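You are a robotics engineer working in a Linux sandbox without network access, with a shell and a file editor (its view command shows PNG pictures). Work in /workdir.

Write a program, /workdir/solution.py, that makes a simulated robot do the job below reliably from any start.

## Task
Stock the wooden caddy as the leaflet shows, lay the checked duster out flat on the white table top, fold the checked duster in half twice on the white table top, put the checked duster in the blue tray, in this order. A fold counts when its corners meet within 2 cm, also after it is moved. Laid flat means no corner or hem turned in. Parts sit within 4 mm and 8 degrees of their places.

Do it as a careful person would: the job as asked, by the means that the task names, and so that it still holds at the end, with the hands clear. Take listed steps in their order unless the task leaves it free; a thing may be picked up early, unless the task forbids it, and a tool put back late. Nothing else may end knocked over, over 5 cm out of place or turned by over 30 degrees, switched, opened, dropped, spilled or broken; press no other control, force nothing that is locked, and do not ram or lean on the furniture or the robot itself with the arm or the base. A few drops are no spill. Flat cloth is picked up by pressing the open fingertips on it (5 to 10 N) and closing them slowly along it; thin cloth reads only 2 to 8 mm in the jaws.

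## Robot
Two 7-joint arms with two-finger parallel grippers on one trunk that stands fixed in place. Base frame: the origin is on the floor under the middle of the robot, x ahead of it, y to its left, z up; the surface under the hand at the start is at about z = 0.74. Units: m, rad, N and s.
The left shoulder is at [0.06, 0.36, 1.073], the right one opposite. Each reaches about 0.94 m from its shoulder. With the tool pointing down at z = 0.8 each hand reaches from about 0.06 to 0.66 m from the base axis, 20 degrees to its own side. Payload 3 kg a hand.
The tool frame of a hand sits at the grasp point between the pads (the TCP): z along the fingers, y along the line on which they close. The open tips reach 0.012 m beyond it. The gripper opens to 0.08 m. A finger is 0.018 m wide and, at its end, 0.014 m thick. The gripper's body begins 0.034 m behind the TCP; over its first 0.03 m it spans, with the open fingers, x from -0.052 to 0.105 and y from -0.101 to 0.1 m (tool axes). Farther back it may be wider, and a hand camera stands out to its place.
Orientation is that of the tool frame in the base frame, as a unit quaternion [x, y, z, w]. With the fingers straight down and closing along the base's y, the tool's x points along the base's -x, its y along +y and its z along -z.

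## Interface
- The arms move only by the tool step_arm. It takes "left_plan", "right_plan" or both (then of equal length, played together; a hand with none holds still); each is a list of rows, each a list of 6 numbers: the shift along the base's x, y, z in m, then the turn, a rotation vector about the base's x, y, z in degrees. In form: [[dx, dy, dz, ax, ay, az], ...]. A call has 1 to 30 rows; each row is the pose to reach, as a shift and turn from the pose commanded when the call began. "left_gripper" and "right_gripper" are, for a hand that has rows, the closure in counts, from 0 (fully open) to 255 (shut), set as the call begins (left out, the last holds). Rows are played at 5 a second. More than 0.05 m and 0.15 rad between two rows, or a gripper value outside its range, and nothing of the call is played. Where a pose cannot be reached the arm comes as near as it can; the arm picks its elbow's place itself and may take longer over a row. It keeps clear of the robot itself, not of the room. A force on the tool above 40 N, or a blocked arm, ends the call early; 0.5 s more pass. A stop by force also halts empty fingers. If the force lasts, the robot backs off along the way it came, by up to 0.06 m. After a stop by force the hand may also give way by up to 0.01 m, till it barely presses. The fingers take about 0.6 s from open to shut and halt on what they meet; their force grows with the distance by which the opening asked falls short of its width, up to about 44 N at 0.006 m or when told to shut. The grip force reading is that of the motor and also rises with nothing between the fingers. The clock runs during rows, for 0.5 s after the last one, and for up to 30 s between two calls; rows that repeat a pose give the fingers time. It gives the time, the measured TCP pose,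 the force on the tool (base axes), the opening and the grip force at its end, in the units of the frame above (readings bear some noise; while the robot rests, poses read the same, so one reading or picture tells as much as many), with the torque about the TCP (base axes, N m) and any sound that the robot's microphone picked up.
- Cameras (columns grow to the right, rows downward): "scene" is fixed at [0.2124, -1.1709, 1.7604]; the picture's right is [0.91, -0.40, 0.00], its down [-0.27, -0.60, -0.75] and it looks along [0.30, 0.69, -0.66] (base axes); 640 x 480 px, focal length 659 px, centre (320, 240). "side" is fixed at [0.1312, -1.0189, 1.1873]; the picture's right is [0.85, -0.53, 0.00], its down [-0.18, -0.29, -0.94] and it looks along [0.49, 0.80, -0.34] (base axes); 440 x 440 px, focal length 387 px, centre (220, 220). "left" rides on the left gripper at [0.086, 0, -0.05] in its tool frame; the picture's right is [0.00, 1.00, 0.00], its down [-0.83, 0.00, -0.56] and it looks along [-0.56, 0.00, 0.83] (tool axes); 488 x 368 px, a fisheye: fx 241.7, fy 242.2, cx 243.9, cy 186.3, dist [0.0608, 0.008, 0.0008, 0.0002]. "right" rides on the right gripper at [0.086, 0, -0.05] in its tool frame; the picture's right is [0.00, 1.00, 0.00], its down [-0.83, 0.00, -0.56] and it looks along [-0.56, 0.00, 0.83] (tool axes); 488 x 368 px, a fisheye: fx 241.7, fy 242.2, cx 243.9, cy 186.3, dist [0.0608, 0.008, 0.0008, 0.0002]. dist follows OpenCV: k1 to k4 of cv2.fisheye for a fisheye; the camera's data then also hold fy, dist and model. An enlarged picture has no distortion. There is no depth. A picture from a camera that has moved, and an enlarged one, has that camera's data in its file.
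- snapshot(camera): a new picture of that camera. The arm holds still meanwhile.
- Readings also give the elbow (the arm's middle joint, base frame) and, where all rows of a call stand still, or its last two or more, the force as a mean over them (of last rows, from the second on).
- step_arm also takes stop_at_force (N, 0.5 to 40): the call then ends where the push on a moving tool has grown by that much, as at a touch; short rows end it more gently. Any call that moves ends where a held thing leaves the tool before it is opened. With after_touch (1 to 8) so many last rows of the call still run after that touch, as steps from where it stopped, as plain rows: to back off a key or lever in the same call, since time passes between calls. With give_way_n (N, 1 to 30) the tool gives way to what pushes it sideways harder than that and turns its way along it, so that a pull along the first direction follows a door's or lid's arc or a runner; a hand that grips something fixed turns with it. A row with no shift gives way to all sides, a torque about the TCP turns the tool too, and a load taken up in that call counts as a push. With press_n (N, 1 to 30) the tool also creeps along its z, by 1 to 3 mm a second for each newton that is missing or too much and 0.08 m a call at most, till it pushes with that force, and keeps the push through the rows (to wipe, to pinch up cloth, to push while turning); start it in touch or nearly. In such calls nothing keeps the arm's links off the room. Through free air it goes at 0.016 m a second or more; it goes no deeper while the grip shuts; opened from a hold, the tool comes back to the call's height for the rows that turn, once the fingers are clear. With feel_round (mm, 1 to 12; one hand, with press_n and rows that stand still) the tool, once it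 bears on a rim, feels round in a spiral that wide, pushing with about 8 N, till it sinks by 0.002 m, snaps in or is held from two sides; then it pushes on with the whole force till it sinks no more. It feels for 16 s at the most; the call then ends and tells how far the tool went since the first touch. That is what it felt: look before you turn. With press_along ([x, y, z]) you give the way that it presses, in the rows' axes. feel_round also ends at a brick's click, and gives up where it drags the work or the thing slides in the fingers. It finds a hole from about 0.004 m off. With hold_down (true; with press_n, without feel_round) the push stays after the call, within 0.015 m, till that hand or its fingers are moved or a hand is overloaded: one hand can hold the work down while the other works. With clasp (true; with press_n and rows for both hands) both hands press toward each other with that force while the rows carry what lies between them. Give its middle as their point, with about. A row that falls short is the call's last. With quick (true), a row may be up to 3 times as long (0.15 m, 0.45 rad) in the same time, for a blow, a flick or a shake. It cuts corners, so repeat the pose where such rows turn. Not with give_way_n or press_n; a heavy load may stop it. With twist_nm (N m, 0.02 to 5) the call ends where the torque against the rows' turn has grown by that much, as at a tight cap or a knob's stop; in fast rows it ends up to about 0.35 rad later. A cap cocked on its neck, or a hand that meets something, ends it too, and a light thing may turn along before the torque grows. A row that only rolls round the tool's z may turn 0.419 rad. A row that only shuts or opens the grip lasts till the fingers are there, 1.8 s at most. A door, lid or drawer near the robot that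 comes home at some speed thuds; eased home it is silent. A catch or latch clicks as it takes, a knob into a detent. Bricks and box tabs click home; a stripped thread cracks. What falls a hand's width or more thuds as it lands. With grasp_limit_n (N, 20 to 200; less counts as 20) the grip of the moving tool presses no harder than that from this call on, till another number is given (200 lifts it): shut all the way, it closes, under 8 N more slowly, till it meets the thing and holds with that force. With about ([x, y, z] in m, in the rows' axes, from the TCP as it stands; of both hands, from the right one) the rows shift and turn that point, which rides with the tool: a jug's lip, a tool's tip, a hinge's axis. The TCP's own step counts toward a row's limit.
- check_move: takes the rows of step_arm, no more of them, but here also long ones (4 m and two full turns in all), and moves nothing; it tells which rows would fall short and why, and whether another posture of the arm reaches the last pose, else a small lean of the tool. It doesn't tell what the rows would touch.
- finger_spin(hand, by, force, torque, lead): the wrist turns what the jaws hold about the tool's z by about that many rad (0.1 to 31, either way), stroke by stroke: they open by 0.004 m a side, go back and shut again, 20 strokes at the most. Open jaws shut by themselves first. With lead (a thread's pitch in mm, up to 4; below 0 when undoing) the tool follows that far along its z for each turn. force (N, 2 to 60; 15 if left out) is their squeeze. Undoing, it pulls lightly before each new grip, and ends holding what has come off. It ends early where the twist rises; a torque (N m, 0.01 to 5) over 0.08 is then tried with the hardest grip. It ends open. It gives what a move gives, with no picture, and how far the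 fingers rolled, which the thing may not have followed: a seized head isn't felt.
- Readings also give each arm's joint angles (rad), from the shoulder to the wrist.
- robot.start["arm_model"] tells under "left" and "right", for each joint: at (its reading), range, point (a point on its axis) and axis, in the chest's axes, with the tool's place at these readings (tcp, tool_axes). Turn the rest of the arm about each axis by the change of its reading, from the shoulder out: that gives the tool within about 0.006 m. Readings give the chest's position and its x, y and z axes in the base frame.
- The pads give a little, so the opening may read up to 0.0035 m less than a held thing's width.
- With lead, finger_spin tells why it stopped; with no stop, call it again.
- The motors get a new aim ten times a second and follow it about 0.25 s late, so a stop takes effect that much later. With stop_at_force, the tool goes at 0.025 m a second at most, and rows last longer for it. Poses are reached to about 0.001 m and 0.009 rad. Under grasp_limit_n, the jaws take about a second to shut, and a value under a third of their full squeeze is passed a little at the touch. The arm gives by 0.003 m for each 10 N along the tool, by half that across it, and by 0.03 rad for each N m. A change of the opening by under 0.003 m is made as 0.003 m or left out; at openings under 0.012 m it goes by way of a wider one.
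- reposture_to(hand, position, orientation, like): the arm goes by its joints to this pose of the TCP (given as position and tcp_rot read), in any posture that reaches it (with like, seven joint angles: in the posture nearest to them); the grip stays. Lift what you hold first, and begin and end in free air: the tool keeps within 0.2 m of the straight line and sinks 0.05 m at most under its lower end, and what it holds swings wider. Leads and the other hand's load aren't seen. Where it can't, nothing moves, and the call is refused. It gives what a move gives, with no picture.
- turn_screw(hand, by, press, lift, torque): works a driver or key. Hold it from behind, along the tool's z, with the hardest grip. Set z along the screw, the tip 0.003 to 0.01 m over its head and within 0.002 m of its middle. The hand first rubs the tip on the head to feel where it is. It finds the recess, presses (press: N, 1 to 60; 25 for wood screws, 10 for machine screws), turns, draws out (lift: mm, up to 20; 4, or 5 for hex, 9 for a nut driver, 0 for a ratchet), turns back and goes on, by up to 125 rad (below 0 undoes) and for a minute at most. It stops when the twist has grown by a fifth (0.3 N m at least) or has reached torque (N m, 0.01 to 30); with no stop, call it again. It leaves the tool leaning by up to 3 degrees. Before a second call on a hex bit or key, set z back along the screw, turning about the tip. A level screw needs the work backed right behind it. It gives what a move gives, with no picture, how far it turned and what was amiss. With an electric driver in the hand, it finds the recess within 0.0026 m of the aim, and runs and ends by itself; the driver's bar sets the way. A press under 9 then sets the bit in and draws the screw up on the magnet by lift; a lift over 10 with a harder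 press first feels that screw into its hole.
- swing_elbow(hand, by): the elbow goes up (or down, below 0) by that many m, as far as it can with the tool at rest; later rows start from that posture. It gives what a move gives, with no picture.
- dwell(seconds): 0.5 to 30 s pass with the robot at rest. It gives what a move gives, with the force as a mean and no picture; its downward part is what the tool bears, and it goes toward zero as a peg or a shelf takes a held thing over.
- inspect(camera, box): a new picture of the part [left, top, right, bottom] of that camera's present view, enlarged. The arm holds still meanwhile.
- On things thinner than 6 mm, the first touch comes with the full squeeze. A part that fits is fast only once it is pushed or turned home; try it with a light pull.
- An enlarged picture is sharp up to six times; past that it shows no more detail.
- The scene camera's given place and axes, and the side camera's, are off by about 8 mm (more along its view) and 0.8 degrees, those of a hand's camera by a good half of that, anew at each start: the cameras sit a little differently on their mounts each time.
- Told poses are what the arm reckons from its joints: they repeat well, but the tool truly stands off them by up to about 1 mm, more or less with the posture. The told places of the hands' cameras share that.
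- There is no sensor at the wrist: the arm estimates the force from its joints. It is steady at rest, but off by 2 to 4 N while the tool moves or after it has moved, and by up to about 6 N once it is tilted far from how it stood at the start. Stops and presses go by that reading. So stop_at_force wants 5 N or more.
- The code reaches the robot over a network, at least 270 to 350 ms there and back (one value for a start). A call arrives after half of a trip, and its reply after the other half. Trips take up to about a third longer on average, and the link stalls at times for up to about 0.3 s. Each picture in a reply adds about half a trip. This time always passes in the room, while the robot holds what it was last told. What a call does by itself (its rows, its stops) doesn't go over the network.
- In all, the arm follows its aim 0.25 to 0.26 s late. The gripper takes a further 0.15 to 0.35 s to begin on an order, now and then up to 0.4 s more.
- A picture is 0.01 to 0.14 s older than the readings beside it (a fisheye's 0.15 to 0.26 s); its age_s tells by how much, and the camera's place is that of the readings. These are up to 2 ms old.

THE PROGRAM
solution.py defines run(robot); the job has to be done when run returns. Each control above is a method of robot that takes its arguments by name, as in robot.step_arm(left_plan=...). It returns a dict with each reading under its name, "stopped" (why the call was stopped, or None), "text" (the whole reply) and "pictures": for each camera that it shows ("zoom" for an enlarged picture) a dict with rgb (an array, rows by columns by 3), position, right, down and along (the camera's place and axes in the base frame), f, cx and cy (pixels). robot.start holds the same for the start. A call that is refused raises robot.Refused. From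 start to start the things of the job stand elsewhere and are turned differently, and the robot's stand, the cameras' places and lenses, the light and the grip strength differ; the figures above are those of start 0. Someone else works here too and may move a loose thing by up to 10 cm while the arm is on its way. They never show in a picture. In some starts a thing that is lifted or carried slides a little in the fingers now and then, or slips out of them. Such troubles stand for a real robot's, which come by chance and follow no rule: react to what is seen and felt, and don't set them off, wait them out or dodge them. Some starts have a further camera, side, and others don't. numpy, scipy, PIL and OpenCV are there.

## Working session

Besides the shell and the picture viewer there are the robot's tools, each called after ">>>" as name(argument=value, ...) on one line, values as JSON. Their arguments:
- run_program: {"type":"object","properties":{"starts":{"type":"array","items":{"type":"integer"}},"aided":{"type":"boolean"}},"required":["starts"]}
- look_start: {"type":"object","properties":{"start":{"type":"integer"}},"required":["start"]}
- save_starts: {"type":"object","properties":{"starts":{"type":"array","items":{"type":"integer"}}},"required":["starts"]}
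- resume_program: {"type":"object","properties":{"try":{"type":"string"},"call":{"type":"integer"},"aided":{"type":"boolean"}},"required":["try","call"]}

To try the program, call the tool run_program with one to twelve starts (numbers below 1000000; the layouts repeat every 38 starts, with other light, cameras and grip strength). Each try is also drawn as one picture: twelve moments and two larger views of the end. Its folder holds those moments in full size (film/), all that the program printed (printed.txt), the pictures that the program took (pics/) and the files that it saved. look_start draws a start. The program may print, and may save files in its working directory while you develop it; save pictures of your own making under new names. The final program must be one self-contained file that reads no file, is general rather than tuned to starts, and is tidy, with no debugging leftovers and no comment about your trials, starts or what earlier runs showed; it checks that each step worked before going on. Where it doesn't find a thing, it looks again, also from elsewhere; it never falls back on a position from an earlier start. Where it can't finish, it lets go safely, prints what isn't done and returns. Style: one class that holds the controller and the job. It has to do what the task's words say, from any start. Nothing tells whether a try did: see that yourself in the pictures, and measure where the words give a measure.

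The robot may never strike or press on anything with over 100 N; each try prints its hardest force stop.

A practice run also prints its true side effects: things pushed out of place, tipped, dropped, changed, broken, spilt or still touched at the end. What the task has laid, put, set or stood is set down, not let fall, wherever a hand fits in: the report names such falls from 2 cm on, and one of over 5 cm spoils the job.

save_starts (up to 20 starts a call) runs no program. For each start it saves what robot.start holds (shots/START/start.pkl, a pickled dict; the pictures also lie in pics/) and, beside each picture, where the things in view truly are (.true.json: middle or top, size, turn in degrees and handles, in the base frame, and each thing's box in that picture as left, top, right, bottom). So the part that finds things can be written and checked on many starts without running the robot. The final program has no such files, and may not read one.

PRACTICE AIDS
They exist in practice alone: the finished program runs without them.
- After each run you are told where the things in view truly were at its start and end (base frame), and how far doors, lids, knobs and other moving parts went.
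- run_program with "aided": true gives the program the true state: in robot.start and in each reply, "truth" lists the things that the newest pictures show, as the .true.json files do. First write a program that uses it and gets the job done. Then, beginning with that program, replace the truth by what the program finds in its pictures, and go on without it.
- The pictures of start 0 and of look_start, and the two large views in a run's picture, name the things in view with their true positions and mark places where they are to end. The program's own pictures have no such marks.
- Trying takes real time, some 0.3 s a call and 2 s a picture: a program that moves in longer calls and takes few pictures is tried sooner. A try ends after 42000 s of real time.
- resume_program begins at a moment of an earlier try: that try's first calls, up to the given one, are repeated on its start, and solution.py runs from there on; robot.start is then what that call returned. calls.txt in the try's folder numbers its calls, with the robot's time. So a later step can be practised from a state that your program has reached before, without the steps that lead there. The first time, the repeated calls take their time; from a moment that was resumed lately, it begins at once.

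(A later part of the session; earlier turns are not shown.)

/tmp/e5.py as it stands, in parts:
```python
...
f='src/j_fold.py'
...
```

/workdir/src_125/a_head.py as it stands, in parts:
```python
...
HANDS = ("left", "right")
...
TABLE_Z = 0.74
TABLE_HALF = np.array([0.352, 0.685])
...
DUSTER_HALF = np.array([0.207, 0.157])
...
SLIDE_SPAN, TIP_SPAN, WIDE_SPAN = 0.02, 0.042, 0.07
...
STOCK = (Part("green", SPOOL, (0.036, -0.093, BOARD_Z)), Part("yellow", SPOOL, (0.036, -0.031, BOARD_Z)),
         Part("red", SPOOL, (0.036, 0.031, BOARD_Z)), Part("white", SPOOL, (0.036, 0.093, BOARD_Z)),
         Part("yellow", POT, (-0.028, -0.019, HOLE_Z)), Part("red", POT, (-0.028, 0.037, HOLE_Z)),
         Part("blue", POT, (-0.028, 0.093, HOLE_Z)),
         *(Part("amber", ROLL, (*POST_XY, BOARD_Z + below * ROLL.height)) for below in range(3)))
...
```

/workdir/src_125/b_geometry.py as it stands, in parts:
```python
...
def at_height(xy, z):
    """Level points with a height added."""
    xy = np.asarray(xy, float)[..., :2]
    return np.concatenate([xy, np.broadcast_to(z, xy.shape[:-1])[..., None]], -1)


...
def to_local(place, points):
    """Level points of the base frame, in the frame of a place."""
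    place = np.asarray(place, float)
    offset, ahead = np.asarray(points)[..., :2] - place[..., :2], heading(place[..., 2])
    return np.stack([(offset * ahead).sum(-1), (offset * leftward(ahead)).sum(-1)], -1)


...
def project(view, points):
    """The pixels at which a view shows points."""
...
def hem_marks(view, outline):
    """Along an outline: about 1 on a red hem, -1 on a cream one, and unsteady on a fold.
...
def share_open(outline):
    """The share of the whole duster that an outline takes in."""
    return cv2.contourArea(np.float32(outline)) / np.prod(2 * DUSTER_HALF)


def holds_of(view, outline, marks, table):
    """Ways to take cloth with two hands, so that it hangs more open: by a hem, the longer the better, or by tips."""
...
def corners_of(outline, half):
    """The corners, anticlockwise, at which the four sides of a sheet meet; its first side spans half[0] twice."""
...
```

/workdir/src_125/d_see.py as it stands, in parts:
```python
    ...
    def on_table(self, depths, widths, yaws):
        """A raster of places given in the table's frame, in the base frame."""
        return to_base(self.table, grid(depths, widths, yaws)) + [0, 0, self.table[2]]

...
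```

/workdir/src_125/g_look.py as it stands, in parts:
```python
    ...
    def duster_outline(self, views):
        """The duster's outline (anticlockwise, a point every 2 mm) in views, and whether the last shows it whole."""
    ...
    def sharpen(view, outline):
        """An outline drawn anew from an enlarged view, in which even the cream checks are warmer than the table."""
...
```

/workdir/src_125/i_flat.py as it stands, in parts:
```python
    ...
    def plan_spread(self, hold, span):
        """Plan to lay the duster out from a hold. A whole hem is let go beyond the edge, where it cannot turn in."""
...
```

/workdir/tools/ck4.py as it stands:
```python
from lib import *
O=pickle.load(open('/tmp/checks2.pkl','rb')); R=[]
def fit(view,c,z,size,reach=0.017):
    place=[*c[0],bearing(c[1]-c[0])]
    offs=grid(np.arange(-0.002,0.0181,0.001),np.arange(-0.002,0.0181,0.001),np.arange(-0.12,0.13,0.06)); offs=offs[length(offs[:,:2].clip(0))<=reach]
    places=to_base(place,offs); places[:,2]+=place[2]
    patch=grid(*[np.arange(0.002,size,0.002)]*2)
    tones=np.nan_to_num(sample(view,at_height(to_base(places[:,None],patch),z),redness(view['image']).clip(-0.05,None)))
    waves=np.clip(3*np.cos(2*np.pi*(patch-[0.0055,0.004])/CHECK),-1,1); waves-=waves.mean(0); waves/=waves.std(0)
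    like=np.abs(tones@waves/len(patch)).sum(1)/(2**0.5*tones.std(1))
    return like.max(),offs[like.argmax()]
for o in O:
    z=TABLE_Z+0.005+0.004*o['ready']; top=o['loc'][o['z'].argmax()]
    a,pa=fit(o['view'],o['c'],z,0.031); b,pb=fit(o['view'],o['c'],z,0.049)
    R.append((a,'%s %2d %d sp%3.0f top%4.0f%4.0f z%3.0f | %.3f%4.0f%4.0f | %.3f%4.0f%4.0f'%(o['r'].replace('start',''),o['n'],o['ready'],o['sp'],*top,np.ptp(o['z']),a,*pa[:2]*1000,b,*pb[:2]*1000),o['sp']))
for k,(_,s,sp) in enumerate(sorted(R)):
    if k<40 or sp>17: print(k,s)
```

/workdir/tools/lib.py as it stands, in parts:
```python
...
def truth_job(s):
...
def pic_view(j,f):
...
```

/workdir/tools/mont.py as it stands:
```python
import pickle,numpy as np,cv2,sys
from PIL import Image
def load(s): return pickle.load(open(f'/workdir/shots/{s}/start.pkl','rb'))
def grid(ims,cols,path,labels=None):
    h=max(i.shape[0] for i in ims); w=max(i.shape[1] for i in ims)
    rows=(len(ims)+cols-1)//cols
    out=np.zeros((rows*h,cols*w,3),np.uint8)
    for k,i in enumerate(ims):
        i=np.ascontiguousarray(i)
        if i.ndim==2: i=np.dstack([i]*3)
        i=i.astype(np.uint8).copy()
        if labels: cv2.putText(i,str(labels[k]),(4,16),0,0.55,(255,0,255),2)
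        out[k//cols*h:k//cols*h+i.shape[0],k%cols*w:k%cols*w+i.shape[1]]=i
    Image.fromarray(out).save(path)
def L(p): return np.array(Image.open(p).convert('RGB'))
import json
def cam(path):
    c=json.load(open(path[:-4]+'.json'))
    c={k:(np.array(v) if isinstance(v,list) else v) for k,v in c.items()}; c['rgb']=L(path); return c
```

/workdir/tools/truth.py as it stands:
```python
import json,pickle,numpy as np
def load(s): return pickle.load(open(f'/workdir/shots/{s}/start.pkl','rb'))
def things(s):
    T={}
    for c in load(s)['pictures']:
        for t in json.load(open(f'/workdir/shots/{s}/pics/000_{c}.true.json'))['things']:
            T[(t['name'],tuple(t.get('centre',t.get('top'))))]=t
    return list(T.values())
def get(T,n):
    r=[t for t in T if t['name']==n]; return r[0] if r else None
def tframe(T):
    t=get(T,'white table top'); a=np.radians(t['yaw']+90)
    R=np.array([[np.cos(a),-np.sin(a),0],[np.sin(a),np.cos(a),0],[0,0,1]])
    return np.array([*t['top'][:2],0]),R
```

View /workdir/view/a.png

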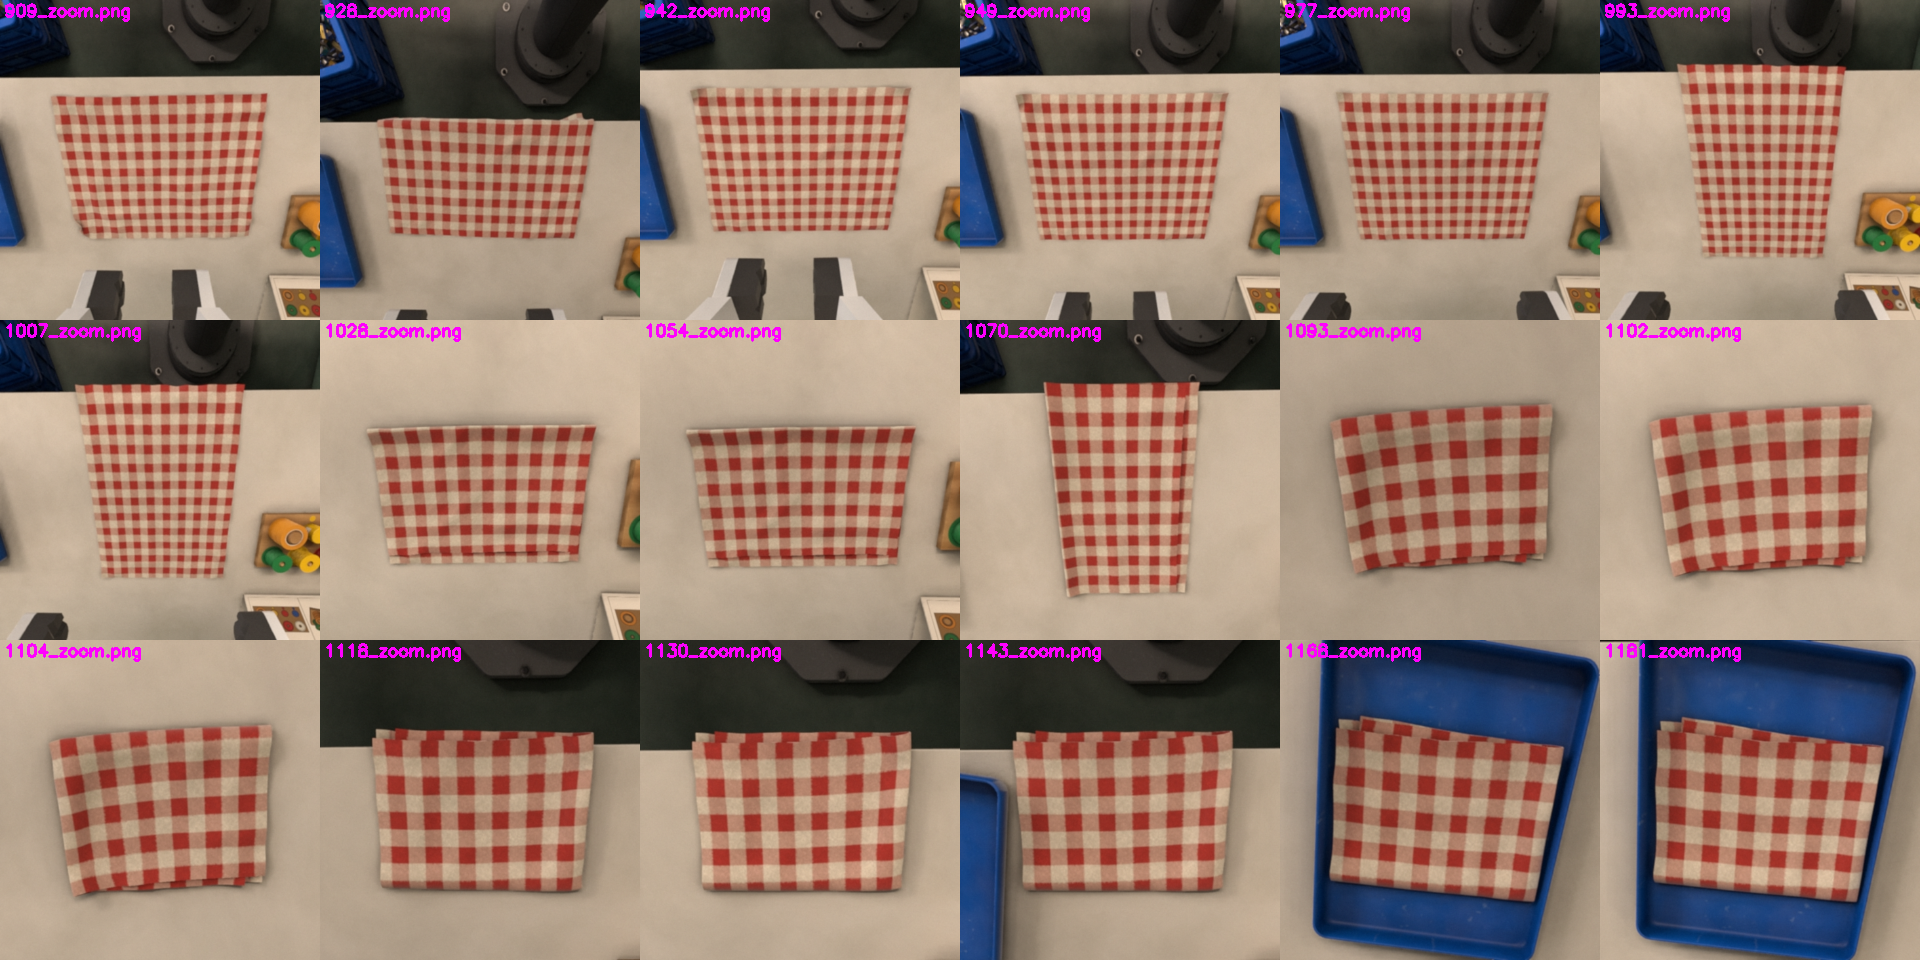

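View /workdir/view/b.png

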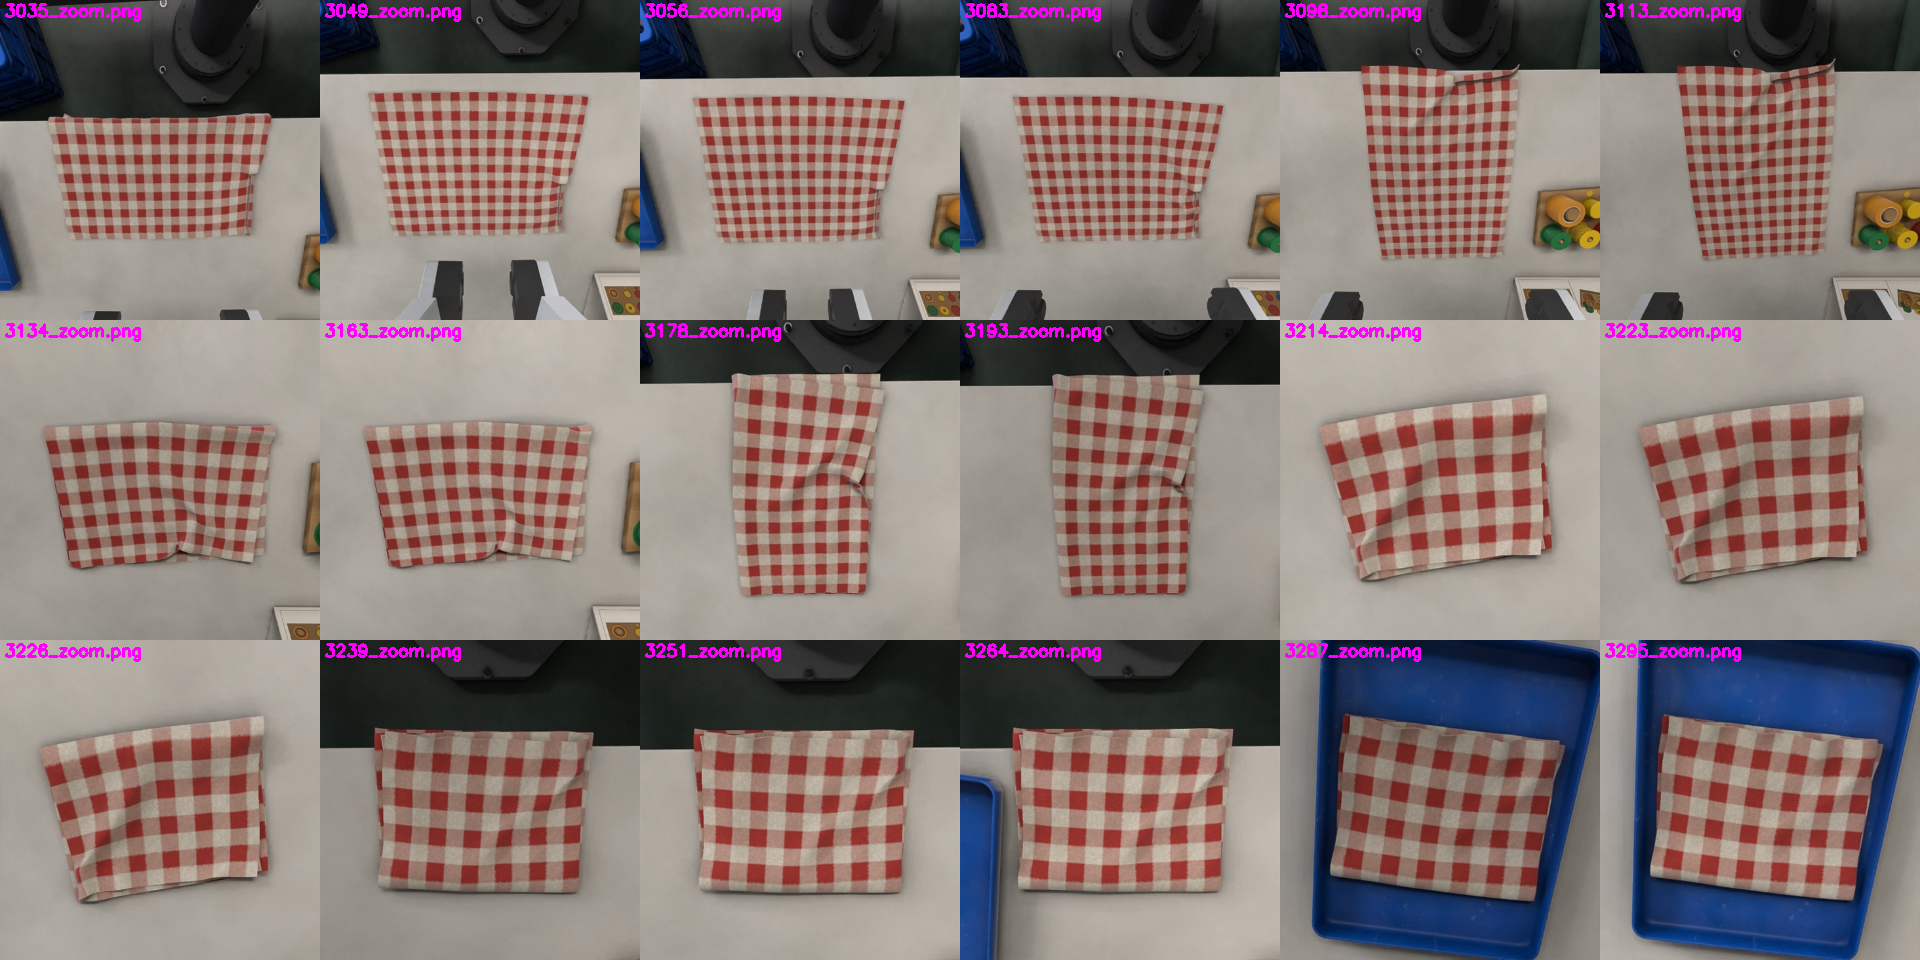

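```bash
cd /workdir && sed -n '/^def corner_likeness/,/^def [a-z_]*(/p' src/b_geometry.py; cat tools/ck6.py; sed -n '/def view_of/,/def survey/p' src/d_see.py
```

```text
def corner_likeness(view, place, level, reach):
    """How well, up to 1, the four checks at a corner of the duster show whole, within reach of a place."""
    offsets = grid(*[np.arange(-0.002, reach, 0.001)] * 2, np.arange(-2, 3) * 0.06 + place[2])
    places = to_base(place, offsets[length(offsets[:, :2].clip(0)) < reach])
    patch = grid(*[np.arange(0.002, 0.031, 0.002)] * 2)
    points = at_height(to_base(places[:, None], patch), level)
    tones = np.nan_to_num(sample(view, points, redness(view["image"]).clip(-0.05)))
    stripes = np.clip(3 * np.cos(2 * np.pi * (patch - [HEM_STRIPE, 0.004]) / CHECK), -1, 1)
    stripes = (stripes - stripes.mean(0)) / stripes.std(0) / len(patch)
    return (np.abs(tones @ stripes).sum(1) / (np.sqrt(2) * tones.std(1) + 1e-6)).max()


def hems_of(outline, marks):
from lib import *
O=pickle.load(open('/tmp/checks2.pkl','rb'))
for o in O:
    c=o['c']; sl=0.0015*(not o['ready']); a=corner_likeness(o['view'],[*c[0],bearing(c[1]-c[0])],TABLE_Z+0.005+0.004*o['ready'],0.0135+sl)
    ok=a>0.88-10*sl
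    if ok==(o['sp']>19.5) or not ok: print(o['r'],o['n'],o['ready'],round(o['sp']),round(a,3),ok)
    def view_of(self, picture, camera):
        """A white-balanced picture with its camera's data, the robot's own parts blanked out as NaN."""
        image = picture["rgb"].astype(np.float32)
        if camera not in self.gains:
            pixels = image[::4, ::4].reshape(-1, 3)
            pale = pixels[pixels.min(1) > 0.72 * pixels.max(1)]
            self.gains[camera] = 170 / np.median(pale[pale[:, 0] >= np.percentile(pale[:, 0], 35)], 0)
        told = rigid(np.transpose([picture[axis] for axis in ("right", "down", "along")]), picture["position"])
        view = {"camera": camera, "told": told, "frame": told, "tool": self.pose(camera) if camera in HANDS else None,
                "focal": np.array([picture["f"], picture.get("fy", picture["f"])]),
                "centre": np.array([picture["cx"], picture["cy"]]) - 0.5, "dist": picture.get("dist"),
                "image": image * self.gains[camera]}
        view["whole"] = view["image"].copy()
        self.remount(view)
        rows, columns = image.shape[:2]
        lines = sight_lines(view, np.stack(np.meshgrid(np.arange(1.5, columns, 4), np.arange(1.5, rows, 4)), -1))
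        hidden = np.zeros(lines.shape[:2], bool)
        for hand in HANDS:
            centres, radii = self.body(hand, self.joints(hand)[None], self.opening(hand))
            offsets, radii = centres[0] - view["frame"][:3, 3], 1.15 * radii + 0.003
            apart = length(offsets) > np.maximum(1.2 * radii, 0.06)
            widths = np.sqrt(1 - (radii[apart] / length(offsets[apart])) ** 2)
            hidden |= (lines @ unit(offsets[apart]).T > widths).any(-1)
        hidden = cv2.resize(hidden.astype(np.uint8), (columns, rows), interpolation=cv2.INTER_NEAREST)
        blank = ndimage.binary_dilation(ndimage.binary_erosion(image.max(-1) == 0, iterations=2), iterations=6)
        view["image"][(hidden > 0) | blank] = np.nan
        return view

    def remount(self, view):
        """Set a hand camera's view to where that camera is known to sit."""
        if view["tool"] is not None:
            view["frame"] = view["tool"] @ self.mount[view["camera"]] @ np.linalg.inv(view["tool"]) @ view["told"]

    def look(self, camera):
        """A new view from a camera."""
        return self.view_of(self.order("snapshot", camera=camera)["pictures"][camera], camera)

    def enlarge(self, view, point, reach):
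        """A new, enlarged view of what lies within reach of a point in a hand camera's last view."""
        half = reach * view["focal"][0] / length(point - view["frame"][:3, 3])
        box = np.clip(project(view, point) + [[-half], [half]], 0, view["image"].shape[1::-1])
        reply = self.order("inspect", camera=view["camera"], box=np.round(box).astype(int).ravel().tolist())
        return self.view_of(reply["pictures"]["zoom"], view["camera"])

    def viewpoints(self, hand, target, height, yaw=None, slant=0.3):
        """Choices of poses whose camera, height above a point, sees it from about slant off the vertical."""
        outward = bearing(target[:2] - self.shoulder(hand))
        wanted = self.table[2] if yaw is None else yaw
        choices = []
        for turn, extra, tilt in grid([0, -0.4, 0.4, -0.8, 0.8], [0, 0.15, 0.3, 0.45], [0, 0.25, 0.5]):
            ahead = heading(wanted + turn)
            eye = at_height(target[:2] - height * np.tan(slant + extra) * ahead, TABLE_Z + height)
            pose = camera_pose(eye, wanted + turn, tilt * heading(outward) + (slant + extra - 0.45) * ahead)
            choices.append((abs(turn) + 3 * extra + 3 * tilt + 30 * max(0.25 - pose[0, 3], 0), [pose]))
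        return choices

    def look_at(self, target, height, hands=HANDS, margin=0.025, **how):
        """A view of a point of the table from the hand camera that gets there best and does not glare, or None."""
        plans = [self.plan({hand: self.viewpoints(hand, target, height, **how)}, margin=margin) for hand in hands]
        costs = [plan[hand]["cost"] + length(target[:2] - self.shoulder(hand)) if plan else np.inf
                 for hand, plan in zip(hands, plans)]
        glares = [9 * (np.max(self.gains.get(hand, 1.0)) < GLARE_GAIN) for hand in hands]
        for k in np.argsort(np.add(costs, glares))[:np.isfinite(costs).sum()]:
            with suppress(RuntimeError):
                self.take_up(plans[k])
                return self.look(hands[k])
        return None

    @staticmethod
    def track_features(views, centre):
        """The pixels (views x features, NaN if lost) of small features of the things about a centre."""
        step, level = 0.001, TABLE_Z + 0.025
        raster = level_grid(centre, 0.26, step, level)
        pictures, valid = [], []
        for view in views:
            grey = np.log(sample(view, raster)[..., 1] + 15)
            seen = np.isfinite(grey)
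            grey = np.where(seen, grey, np.nanmean(grey))
            detail = cv2.GaussianBlur(grey, (0, 0), 1.0) - cv2.GaussianBlur(grey, (0, 0), 8.0)
            pictures.append(np.clip(128 + 110 * detail, 0, 255).astype(np.uint8))
            valid.append(ndimage.minimum_filter(seen, 25, mode="constant").astype(np.uint8))
        first = cv2.goodFeaturesToTrack(pictures[0], 250, 0.02, 8, mask=valid[0], blockSize=9)
        if first is None:
            raise RuntimeError("the camera shows nothing to take its bearings by")
        tracks = [first[:, 0]]
        for picture, seen in zip(pictures[1:], valid[1:]):
            there, found, _ = cv2.calcOpticalFlowPyrLK(pictures[0], picture, first, None, winSize=(15, 15), maxLevel=3)
            back, _, _ = cv2.calcOpticalFlowPyrLK(picture, pictures[0], there, None, winSize=(15, 15), maxLevel=3)
            good = (found[:, 0] > 0) & (length(back - first)[:, 0] < 0.3)
            good &= ndimage.map_coordinates(seen, there[:, 0, ::-1].T, order=0) > 0
            tracks.append(np.where(good[:, None], there[:, 0], np.nan))
        tracks = np.array(tracks)
        tracks = tracks[:, np.isfinite(tracks[..., 0]).sum(0) >= 3]
        return np.array([project(view, at_height(raster[0, 0, :2] + step * track, level))
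                         for view, track in zip(views, tracks)])

    def fit_mount(self, hand, views, pixels):
        """Shift and turn a hand's camera till its sight lines to each feature meet. Gives their median miss."""
        seen = np.isfinite(pixels[..., 0])

        def misses(change):
            turn = Rotation.from_rotvec(change[3:]).as_matrix()
            self.mount[hand] = rigid(turn, change[:3] + CAMERA_SEAT - turn @ CAMERA_SEAT)
            for view in views:
                self.remount(view)
            lines = np.array([sight_lines(view, np.nan_to_num(row)) for view, row in zip(views, pixels)])
            eyes = np.array([view["frame"][:3, 3] for view in views])[:, None, :, None]
            across = (np.eye(3) - lines[..., None] * lines[..., None, :]) * seen[..., None, None]
            points = np.linalg.solve(across.sum(0) + 1e-9 * np.eye(3), (across @ eyes).sum(0))
            return (across @ unit((points - eyes)[..., 0])[..., None])[..., 0][seen]

        best = least_squares(lambda change: np.r_[misses(change).ravel(), 0.2 * change], np.zeros(6),
                             loss="cauchy", f_scale=0.001, x_scale=0.005, diff_step=None, max_nfev=30)
        return np.median(length(misses(best.x)))

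    def calibrate(self, hand, centre):
        """Learn how a hand's camera sits on its mount, by turning it over the things about a centre."""
        ahead = unit(centre - self.shoulder(hand))
        views = []
        for k, (turn, pitch, roll) in enumerate(((0.0, -0.15, 0.0), (0.0, -0.6, 0.0), (-0.6, -0.2, 0.45),
                                                 (-1.5, 0.0, 0.15), (0.0, 0.3, 0.0), (0.6, -0.2, -0.45),
                                                 (1.5, 0.0, -0.15))):
            choices = []
            for share, back in grid([1.0, 0.8, 0.6, 0.4], [0.07, 0.1, 0.14]):
                eye = at_height(centre - back * ahead + 0.03 * min(k, 1) * heading(2.4 * k), TABLE_Z + 0.29)
                choices.append((10 * back - 3 * share, [camera_pose(eye, bearing(ahead) + share * turn,
                                                                    share * (pitch * ahead + roll * leftward(ahead)))]))
            plan = self.plan({hand: choices}, margin=0.045)
            if plan is not None:
                self.take_up(plan)
                views.append(self.look(hand))
        self.saved[hand] = (views, centre)  # dev
        if len(views) < 4 or self.fit_mount(hand, views, self.track_features(views, centre)) > 0.004:
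            self.mount[hand] = np.eye(4)
            return False
        return True

    @staticmethod
    def fit_outline(views, feature, corners, places, step, finest=0.005):
        """The place at which a flat shape stands out best from its surroundings in a feature.

        The search begins at places, about step apart. Gives the place and each side's contrast.
        """
        images = [feature(view["image"]) for view in views]
        sides = np.roll(corners, -1, 0) - corners
        edge = corners[:, None] + np.linspace(0.05, 0.95, 12)[:, None] * sides[:, None]
        inward = unit(np.roll(sides, -1, 0))[:, None]

        def contrast(places, blur):
            inner, outer = (to_base(places[:, None, None], edge + way * blur * inward) for way in (1, -1))
            steps = np.array([sample(view, inner, image) - sample(view, outer, image)
                              for view, image in zip(views, images)])
            return np.nansum(np.clip(steps / 0.4, -1, 1), (0, 3)) / (np.isfinite(steps).sum((0, 3)) + 4)

        return best_place(contrast, places, step, finest, length(corners[:, :2]).max())

    def find_table(self, views, finest):
        """Find the table as the largest light area. Tells whether its edges bear that out."""
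        step = 0.01
        raster = level_grid((0.7, 0.0), 1.5, step, TABLE_Z)
        light = [np.clip(4 * (lightness(sample(view, raster)) - 4.4), -2, 1) for view in views]
        votes = np.nan_to_num(np.fmin.reduce(light), nan=0.1).astype(np.float32)
        middle, size = (len(raster) - 1) / 2, tuple(np.round(2 * TABLE_HALF / step).astype(int).tolist())
        guesses = []
        for yaw in np.arange(-0.9, 0.9, 0.03):
            turned = cv2.warpAffine(votes, cv2.getRotationMatrix2D((middle, middle), np.degrees(yaw), 1), votes.shape)
            central = np.uint8(length(raster - raster.mean((0, 1))) < 0.7)
            _, score, _, spot = cv2.minMaxLoc(cv2.blur(turned, size), central)
            guesses.append((score, *to_base((0.7, 0.0, yaw), step * (np.array(spot) - middle)), yaw))
        places = max(guesses)[1:] + grid(*[np.linspace(-0.06, 0.06, 7)] * 3)
        top = at_height(rectangle(TABLE_HALF), TABLE_Z)
        self.table, contrast = self.fit_outline(views, lightness, top, places, 0.03, finest)
        self.contrast = contrast  # dev
        return max(contrast[0], contrast[2]) > 0.15 and contrast[1] + contrast[3] > 0.5

    @staticmethod
    def leaflet_card():
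        """The corners of the leaflet's leaning card, in the frame of its foot."""
        return at_height(rectangle((LEAFLET_SETBACK / 2, LEAFLET_HALF_WIDTH)) + [LEAFLET_SETBACK / 2, 0],
                         TABLE_Z + LEAFLET_HEIGHT * np.array([1, 0, 0, 1]))

    def find_leaflet(self, views):
        """Find the leaflet; if it is not made out, all the back of the table is avoided."""
        places = self.on_table(np.arange(0.04, 0.18, 0.015), np.arange(-0.5, 0.5, 0.015), np.arange(-0.3, 0.31, 0.075))
        place, contrast = self.fit_outline(views, lightness, self.leaflet_card(), places, 0.012)
        self.contrast = contrast  # dev
        self.leaflet = place if contrast.sum() > 0.5 else None

    def find_tray(self, views):
        """Find the tray by its rim. Tells whether it was seen."""
        rim = at_height(rectangle(TRAY_HALF), TABLE_Z + TRAY_HEIGHT)
        places = self.on_table(np.arange(-0.27, 0.28, 0.03), np.arange(-0.6, 0.61, 0.03), np.arange(-1.5, 1.6, 0.2))
        place, contrast = self.fit_outline(views, blueness, rim, places, 0.03)
        self.contrast = contrast  # dev
        if contrast.sum() > 1:
            self.tray = place
        return contrast.sum() > 1

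    def on_table(self, depths, widths, yaws):
        """A raster of places given in the table's frame, in the base frame."""
        return to_base(self.table, grid(depths, widths, yaws)) + [0, 0, self.table[2]]

    def busiest_spot(self, hand, views):
        """The spot in easy reach of a hand about which the views show the most coloured detail."""
        raster = level_grid(self.table, 0.75, 0.005, TABLE_Z + 0.02)
        local = to_local(self.table, raster)
        inside = (np.abs(local) < TABLE_HALF - 0.03).all(-1) & (local[..., 0] < 0.05)
        detail = []
        for view in views:
            picture = sample(view, raster)
            warmth = np.maximum(picture[..., 0] - picture[..., 2], 0)
            detail.append(np.nan_to_num(np.hypot(*np.gradient(warmth)), nan=-1.0))
        busy = ndimage.gaussian_filter(np.clip(np.max(detail, 0), 0, 30) * inside, 14)
        distance = length(raster[..., :2] - self.shoulder(hand))
        ease = np.exp(-((distance - 0.52) / 0.2) ** 2) * (local[..., 1] < TABLE_HALF[1] - 0.3) * (local[..., 0] < -0.1)
        return raster[np.unravel_index(np.argmax(busy * ease), busy.shape)][:2]

    def survey(self, offset=0.0):
```

```bash
cd /workdir/tools && python3 - <<'EOF'
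from mont import *
import glob
s=349
fs=sorted(glob.glob('../runs/125_start%d/pics/*_zoom.png'%s),key=lambda f:int(f.split('/')[-1].split('_')[0]))
print([int(f.split('/')[-1].split('_')[0]) for f in fs])
fs=[f for f in fs if int(f.split('/')[-1].split('_')[0])>200][:48]
grid([cv2.resize(L(f),(240,220)) for f in fs],8,'../view/b.png',[f.split('/')[-1][:-9] for f in fs])
EOF
```

```text
[150, 153, 158, 265, 282, 303, 324, 344, 365, 380, 405, 419, 433, 453, 471, 491, 505, 527, 545, 566, 581, 600, 623, 645, 658, 678, 702, 721, 735, 755, 772, 793, 807, 814, 842, 857, 872, 893, 923, 939, 954, 969, 992, 1001, 1004, 1019, 1035, 1054, 1078, 1098, 1111, 1131, 1145, 1164, 1178, 1198, 1215, 1241, 1255, 1274, 1296, 1318, 1332, 1351, 1366, 1385, 1407, 1426, 1441, 1460, 1482, 1504, 1518, 1537, 1554, 1575, 1590, 1597, 1624, 1639, 1649, 1656, 1659, 1674, 1693, 1707, 1726, 1749, 1770, 1784, 1803, 1821, 1841, 1855, 1874, 1896, 1916, 1930, 1949, 1971, 1990, 2005, 2024, 2046, 2065, 2079, 2099, 2121, 2140, 2154, 2173, 2195, 2217, 2231, 2250, 2267, 2287, 2300, 2307, 2335, 2350, 2359, 2366, 2369, 2384, 2403, 2417, 2437, 2459, 2483, 2497, 2516, 2538, 2558, 2572, 2591, 2613, 2634, 2648, 2667, 2685, 2705, 2719, 2738, 2760, 2779, 2793, 2812, 2835, 2854, 2868, 2887, 2909, 2930, 2944, 2966, 2983, 3002, 3016, 3035, 3049, 3056, 3083, 3098, 3113, 3134, 3163, 3178, 3193, 3214, 3223, 3226, 3239, 3251, 3264, 3287, 3295]
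```

View /workdir/view/b.png

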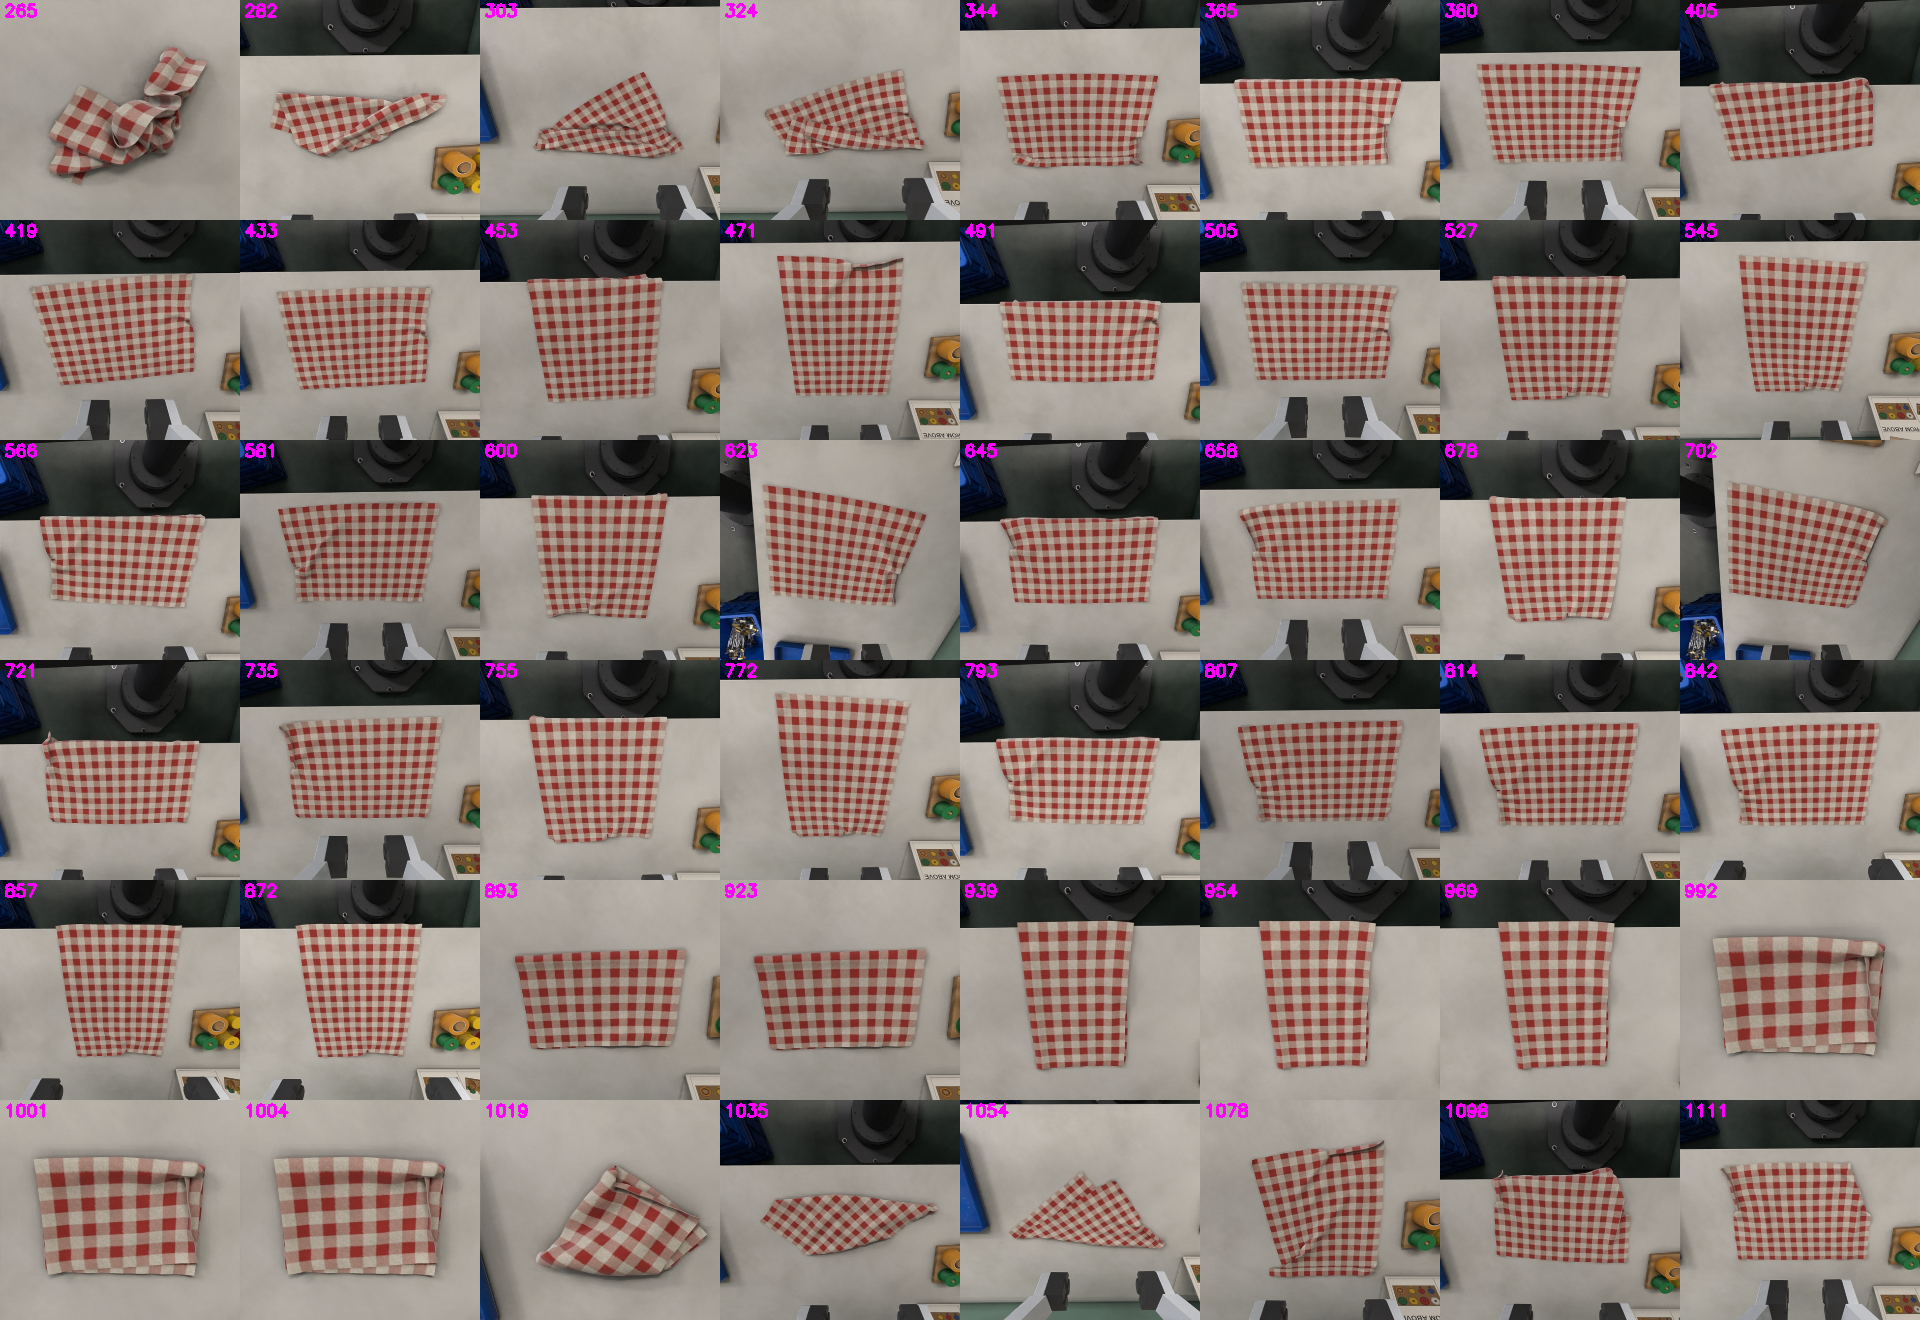

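```bash
cd /workdir/tools && cat > t347.py <<'EOF'
from lib import *
j=truth_job(347%38)
print(j.table,j.caddy)
j.table=np.array([0.704,-0.002,np.radians(7)]); j.caddy=np.array([0.595,0.373,np.radians(7)]); j.loose=[]; j.seated=list(STOCK); j.tray=j.on_table([-0.15],[-0.54],[0.0])[0]
v0=pic_view(j,'../runs/125_start347/pics/377_right.png'); j.gains['zoom']=j.gains['right']
o,w=j.duster_outline([v0]); v=pic_view(j,'../runs/125_start347/pics/378_zoom.png'); o=j.sharpen(v,o); j.duster_view=v; j.duster=(o.min(0)+o.max(0))/2
print(to_local(j.table,corners_of(o,DUSTER_HALF)),share_open(o))
m=hem_marks(v,o)
for h in holds_of(v,o,m,j.table):
    print(round(h.merit,2),to_local(j.table,h.spots).round(3).tolist(),round(h.hang,3),h.opened)
    if h.merit>2.3:
        try:
            c,p,e=j.plan_spread(h,TIP_SPAN); print('   ->',round(h.merit-0.08*c,2))
            for hand in HANDS: print('     ',hand,[np.r_[to_local(j.table,q[:2,3])+[TABLE_HALF[0],0],q[2,3]-TABLE_Z].round(2).tolist() for q in p[hand]['path'][1:]])
        except RuntimeError as e: print(e)
EOF
timeout 300 python3 t347.py; cd ..; grep -n -B22 -A3 "MOVED checked duster.*0\.0[0-9]*\] None" runs/112_start252/log.txt | cut -c1-200 | head -50; ls /tmp/checks*.pkl; cat tools/ck5.py
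```

```text
[ 0.704  -0.002   0.1222] [0.595  0.379  0.1396]
[[ 0.0698  0.0987]
 [-0.319   0.0968]
 [-0.3275 -0.1663]
 [ 0.052  -0.1641]] 0.7377945079226572
1.85 [[-0.296, -0.133], [-0.002, -0.132]] 0.273 True
1.88 [[0.013, 0.055], [-0.289, 0.065]] 0.268 True
2.16 [[-0.288, 0.051], [-0.294, -0.119]] 0.365 False
1.36 [[0.026, -0.136], [0.034, 0.07]] 0.36 False
0.52 [[0.026, -0.136], [-0.291, 0.068]] 0.261 False
1.33 [[0.026, -0.136], [-0.297, -0.136]] 0.274 False
1.4 [[0.034, 0.07], [-0.291, 0.068]] 0.274 False
0.64 [[0.034, 0.07], [-0.297, -0.136]] 0.257 False
1.26 [[-0.291, 0.068], [-0.297, -0.136]] 0.36 False
277-  DUSTER 2 [[0.509, -0.015], [0.56, -0.087], [0.522, -0.415], [0.432, -0.251]] adj [ 88. 330. 187. 249.] 0.78 0.36
278-  lies [ -69. -134.  -15. -128.   38.   28.] [ 0.17 -0.07  0.19  0.22]
279-  holds 1.07 1.31
280-  lay 1.82 left right [ 0.7392 -0.1639 -0.1828] in inf 0.3
281-  act H1.3 [ 0.7392 -0.1639 -0.1828]
282-#223 456.0/575 repo  l n0 p[0.5017, -0.0447, 0.8409] f[0.7, -2.0, 0.5] w0.065 dq 0.02 
283-#224 458.6/576 repo  r n0 p[0.4986, -0.4144, 0.8413] f[-0.8, -0.3, 0.0] w0.0419 dq 0.05 
284-#225 461.4/579 step  l n6 p[0.502, -0.0449, 0.761] f[1.1, 0.1, 1.4] w0.041 r n6 p[0.4989, -0.4144, 0.761] f[-0.2, -0.5, 0.3] w0.0419  
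285-#226 463.9/584 step  l n9 p[0.5022, -0.0451, 0.7552] f[-0.7, -0.5, 1.0] w0.041  stop_at_force stopped in row 8 (left hand): the force on the tool changed by as much as was asked; the commanded pos
286-#227 466.4/590 step  r n9 p[0.4994, -0.4144, 0.7545] f[-0.1, -0.4, -0.1] w0.0419  stop_at_force stopped in row 8 (right hand): the force on the tool changed by as much as was asked; the commanded 
287-#228 467.9/593 step  l n3 p[0.5014, -0.0449, 0.7547] f[-0.4, 0.0, 2.0] w0.041 r n3 p[0.4986, -0.4142, 0.7542] f[-0.4, -0.8, 2.9] w0.0419  
288-#229 473.8/612 step  l n1 p[0.5014, -0.0452, 0.7552] f[0.1, 0.8, 4.0] w0.0083 r n1 p[0.499, -0.4144, 0.7547] f[0.3, 1.3, 5.4] w0.0051  stop_at_force 
289-#230 475.3/616 step  l n3 p[0.5008, -0.0443, 0.7621] f[0.4, 0.3, -1.7] w0.0042 r n3 p[0.4983, -0.4141, 0.761] f[0.6, 0.1, -0.5] w0.0045  
290-#231 480.0/631 step  l n19 p[0.3039, 0.1052, 1.0316] f[-0.2, 0.2, 0.7] w0.0042 r n19 p[0.236, -0.2592, 1.0367] f[-0.3, -0.5, -0.4] w0.0045  
291-#232 483.0/639 step  l n12 p[0.3114, 0.1455, 1.0318] f[0.6, -4.0, -0.3] w0.0026 r n12 p[0.229, -0.3, 1.0369] f[-0.5, 1.1, -1.1] w0.0045  stop_at_force stopped in row 10 (right hand): the force on 
292-#233 484.1/644 step  l n1 p[0.3102, 0.1394, 1.0318] f[-0.8, -0.6, -0.9] w0.0026 r n1 p[0.2291, -0.2941, 1.0366] f[-0.1, -1.2, -1.1] w0.0045  
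293-  taut 0.441
294-#234 485.6/649 step  l n28 p[0.3079, 0.1267, 0.9596] f[-0.3, -1.9, -0.2] w0.0026 r n28 p[0.2276, -0.3042, 0.986] f[-1.0, -0.4, -0.3] w0.0045  
295-Trouble in laying the duster out: a pose was out of reach
296-#235 487.1/654 step  l n19 p[0.3079, 0.1268, 0.9691] f[0.8, -1.5, 0.3] w0.0026 r n19 p[0.2278, -0.3045, 0.9859] f[-0.7, 0.0, -0.4] w0.0045  
297-#236 488.7/660 step  l n1 p[0.3078, 0.1269, 0.9692] f[1.0, -0.7, 0.6] w0.0416  
298-#237 490.3/665 step  l n4 p[0.3082, 0.1268, 1.0489] f[0.8, -0.7, 0.1] w0.0416  
299:  MOVED checked duster [0.237, -0.232, 0.791] [0.233, -0.196, 0.02] None None tilt None
300-#238 491.9/670 step  r n1 p[0.2277, -0.3046, 0.9859] f[-1.1, -1.0, -0.7] w0.0426  
301-#239 492.9/672 step  r n4 p[0.2277, -0.3046, 0.9859] f[-1.1, -1.0, -0.8] w0.0426  
302-#240 495.6/678 repo  l n0 p[0.3862, 0.4091, 1.0397] f[-0.4, -0.9, 0.2] w0.0416 dq 0.00 
/tmp/checks.pkl
/tmp/checks2.pkl
exec(open('ck4.py').read().split('for o in O')[0])
for o in O:
    z=TABLE_Z+0.005+0.004*o['ready']; c=o['c']
    a,pa=fit(o['view'],c,z,0.031,0.02)
    loc=to_local([*c[0],bearing(c[1]-c[0])],o['outline']); m=loc[length(loc)<0.025].min(0)
    xy=length(o['loc'][:,None]-o['loc']).max()
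    if a>0.87: R.append((o['sp'],'%s %2d %d sp%3.0f xy%3.0f z%3.0f | %.3f%4.0f%4.0f  out%4.0f%4.0f | d%3.0f d2%3.0f'%(o['r'].replace('start',''),o['n'],o['ready'],o['sp'],xy,np.ptp(o['z']),a,*pa[:2]*1000,*m*1000,length(pa[:2])*1000,length(pa[:2]-m)*1000),xy,length(pa[:2])*1000,length(pa[:2]-m)*1000))
for k,r in enumerate(sorted(R)):
    if r[0]>16.5 or r[3]>13.5 or r[4]>15: print(k,r[1])
X=np.array([[r[0],*r[2:]] for r in R]); print(np.corrcoef(X.T))
```

```bash
cd /workdir/tools && cat >> t347.py <<'EOF'
ims=[]
for vv,oo in ((v0,j.duster_outline([v0])[0]),(v,o)):
    im=u8(vv['image']).copy(); cv2.polylines(im,[np.int32(project(vv,at_height(oo,TABLE_Z)))],True,(0,255,0),1); ims.append(cv2.resize(im,(700,600)))
montage(ims,2,'../view/a.png')
EOF
timeout 300 python3 t347.py >/dev/null; cat ../runs/125_start347/pics/378_zoom.json
```

```text
{"position": [0.4982, -0.0482, 1.2089], "right": [-0.1339, 0.991, 0.0002], "down": [0.9212, 0.1244, 0.3687], "along": [0.3653, 0.0495, -0.9296], "f": 350.5, "cx": 257.2, "cy": 355.7, "age_s": 0.183}
```

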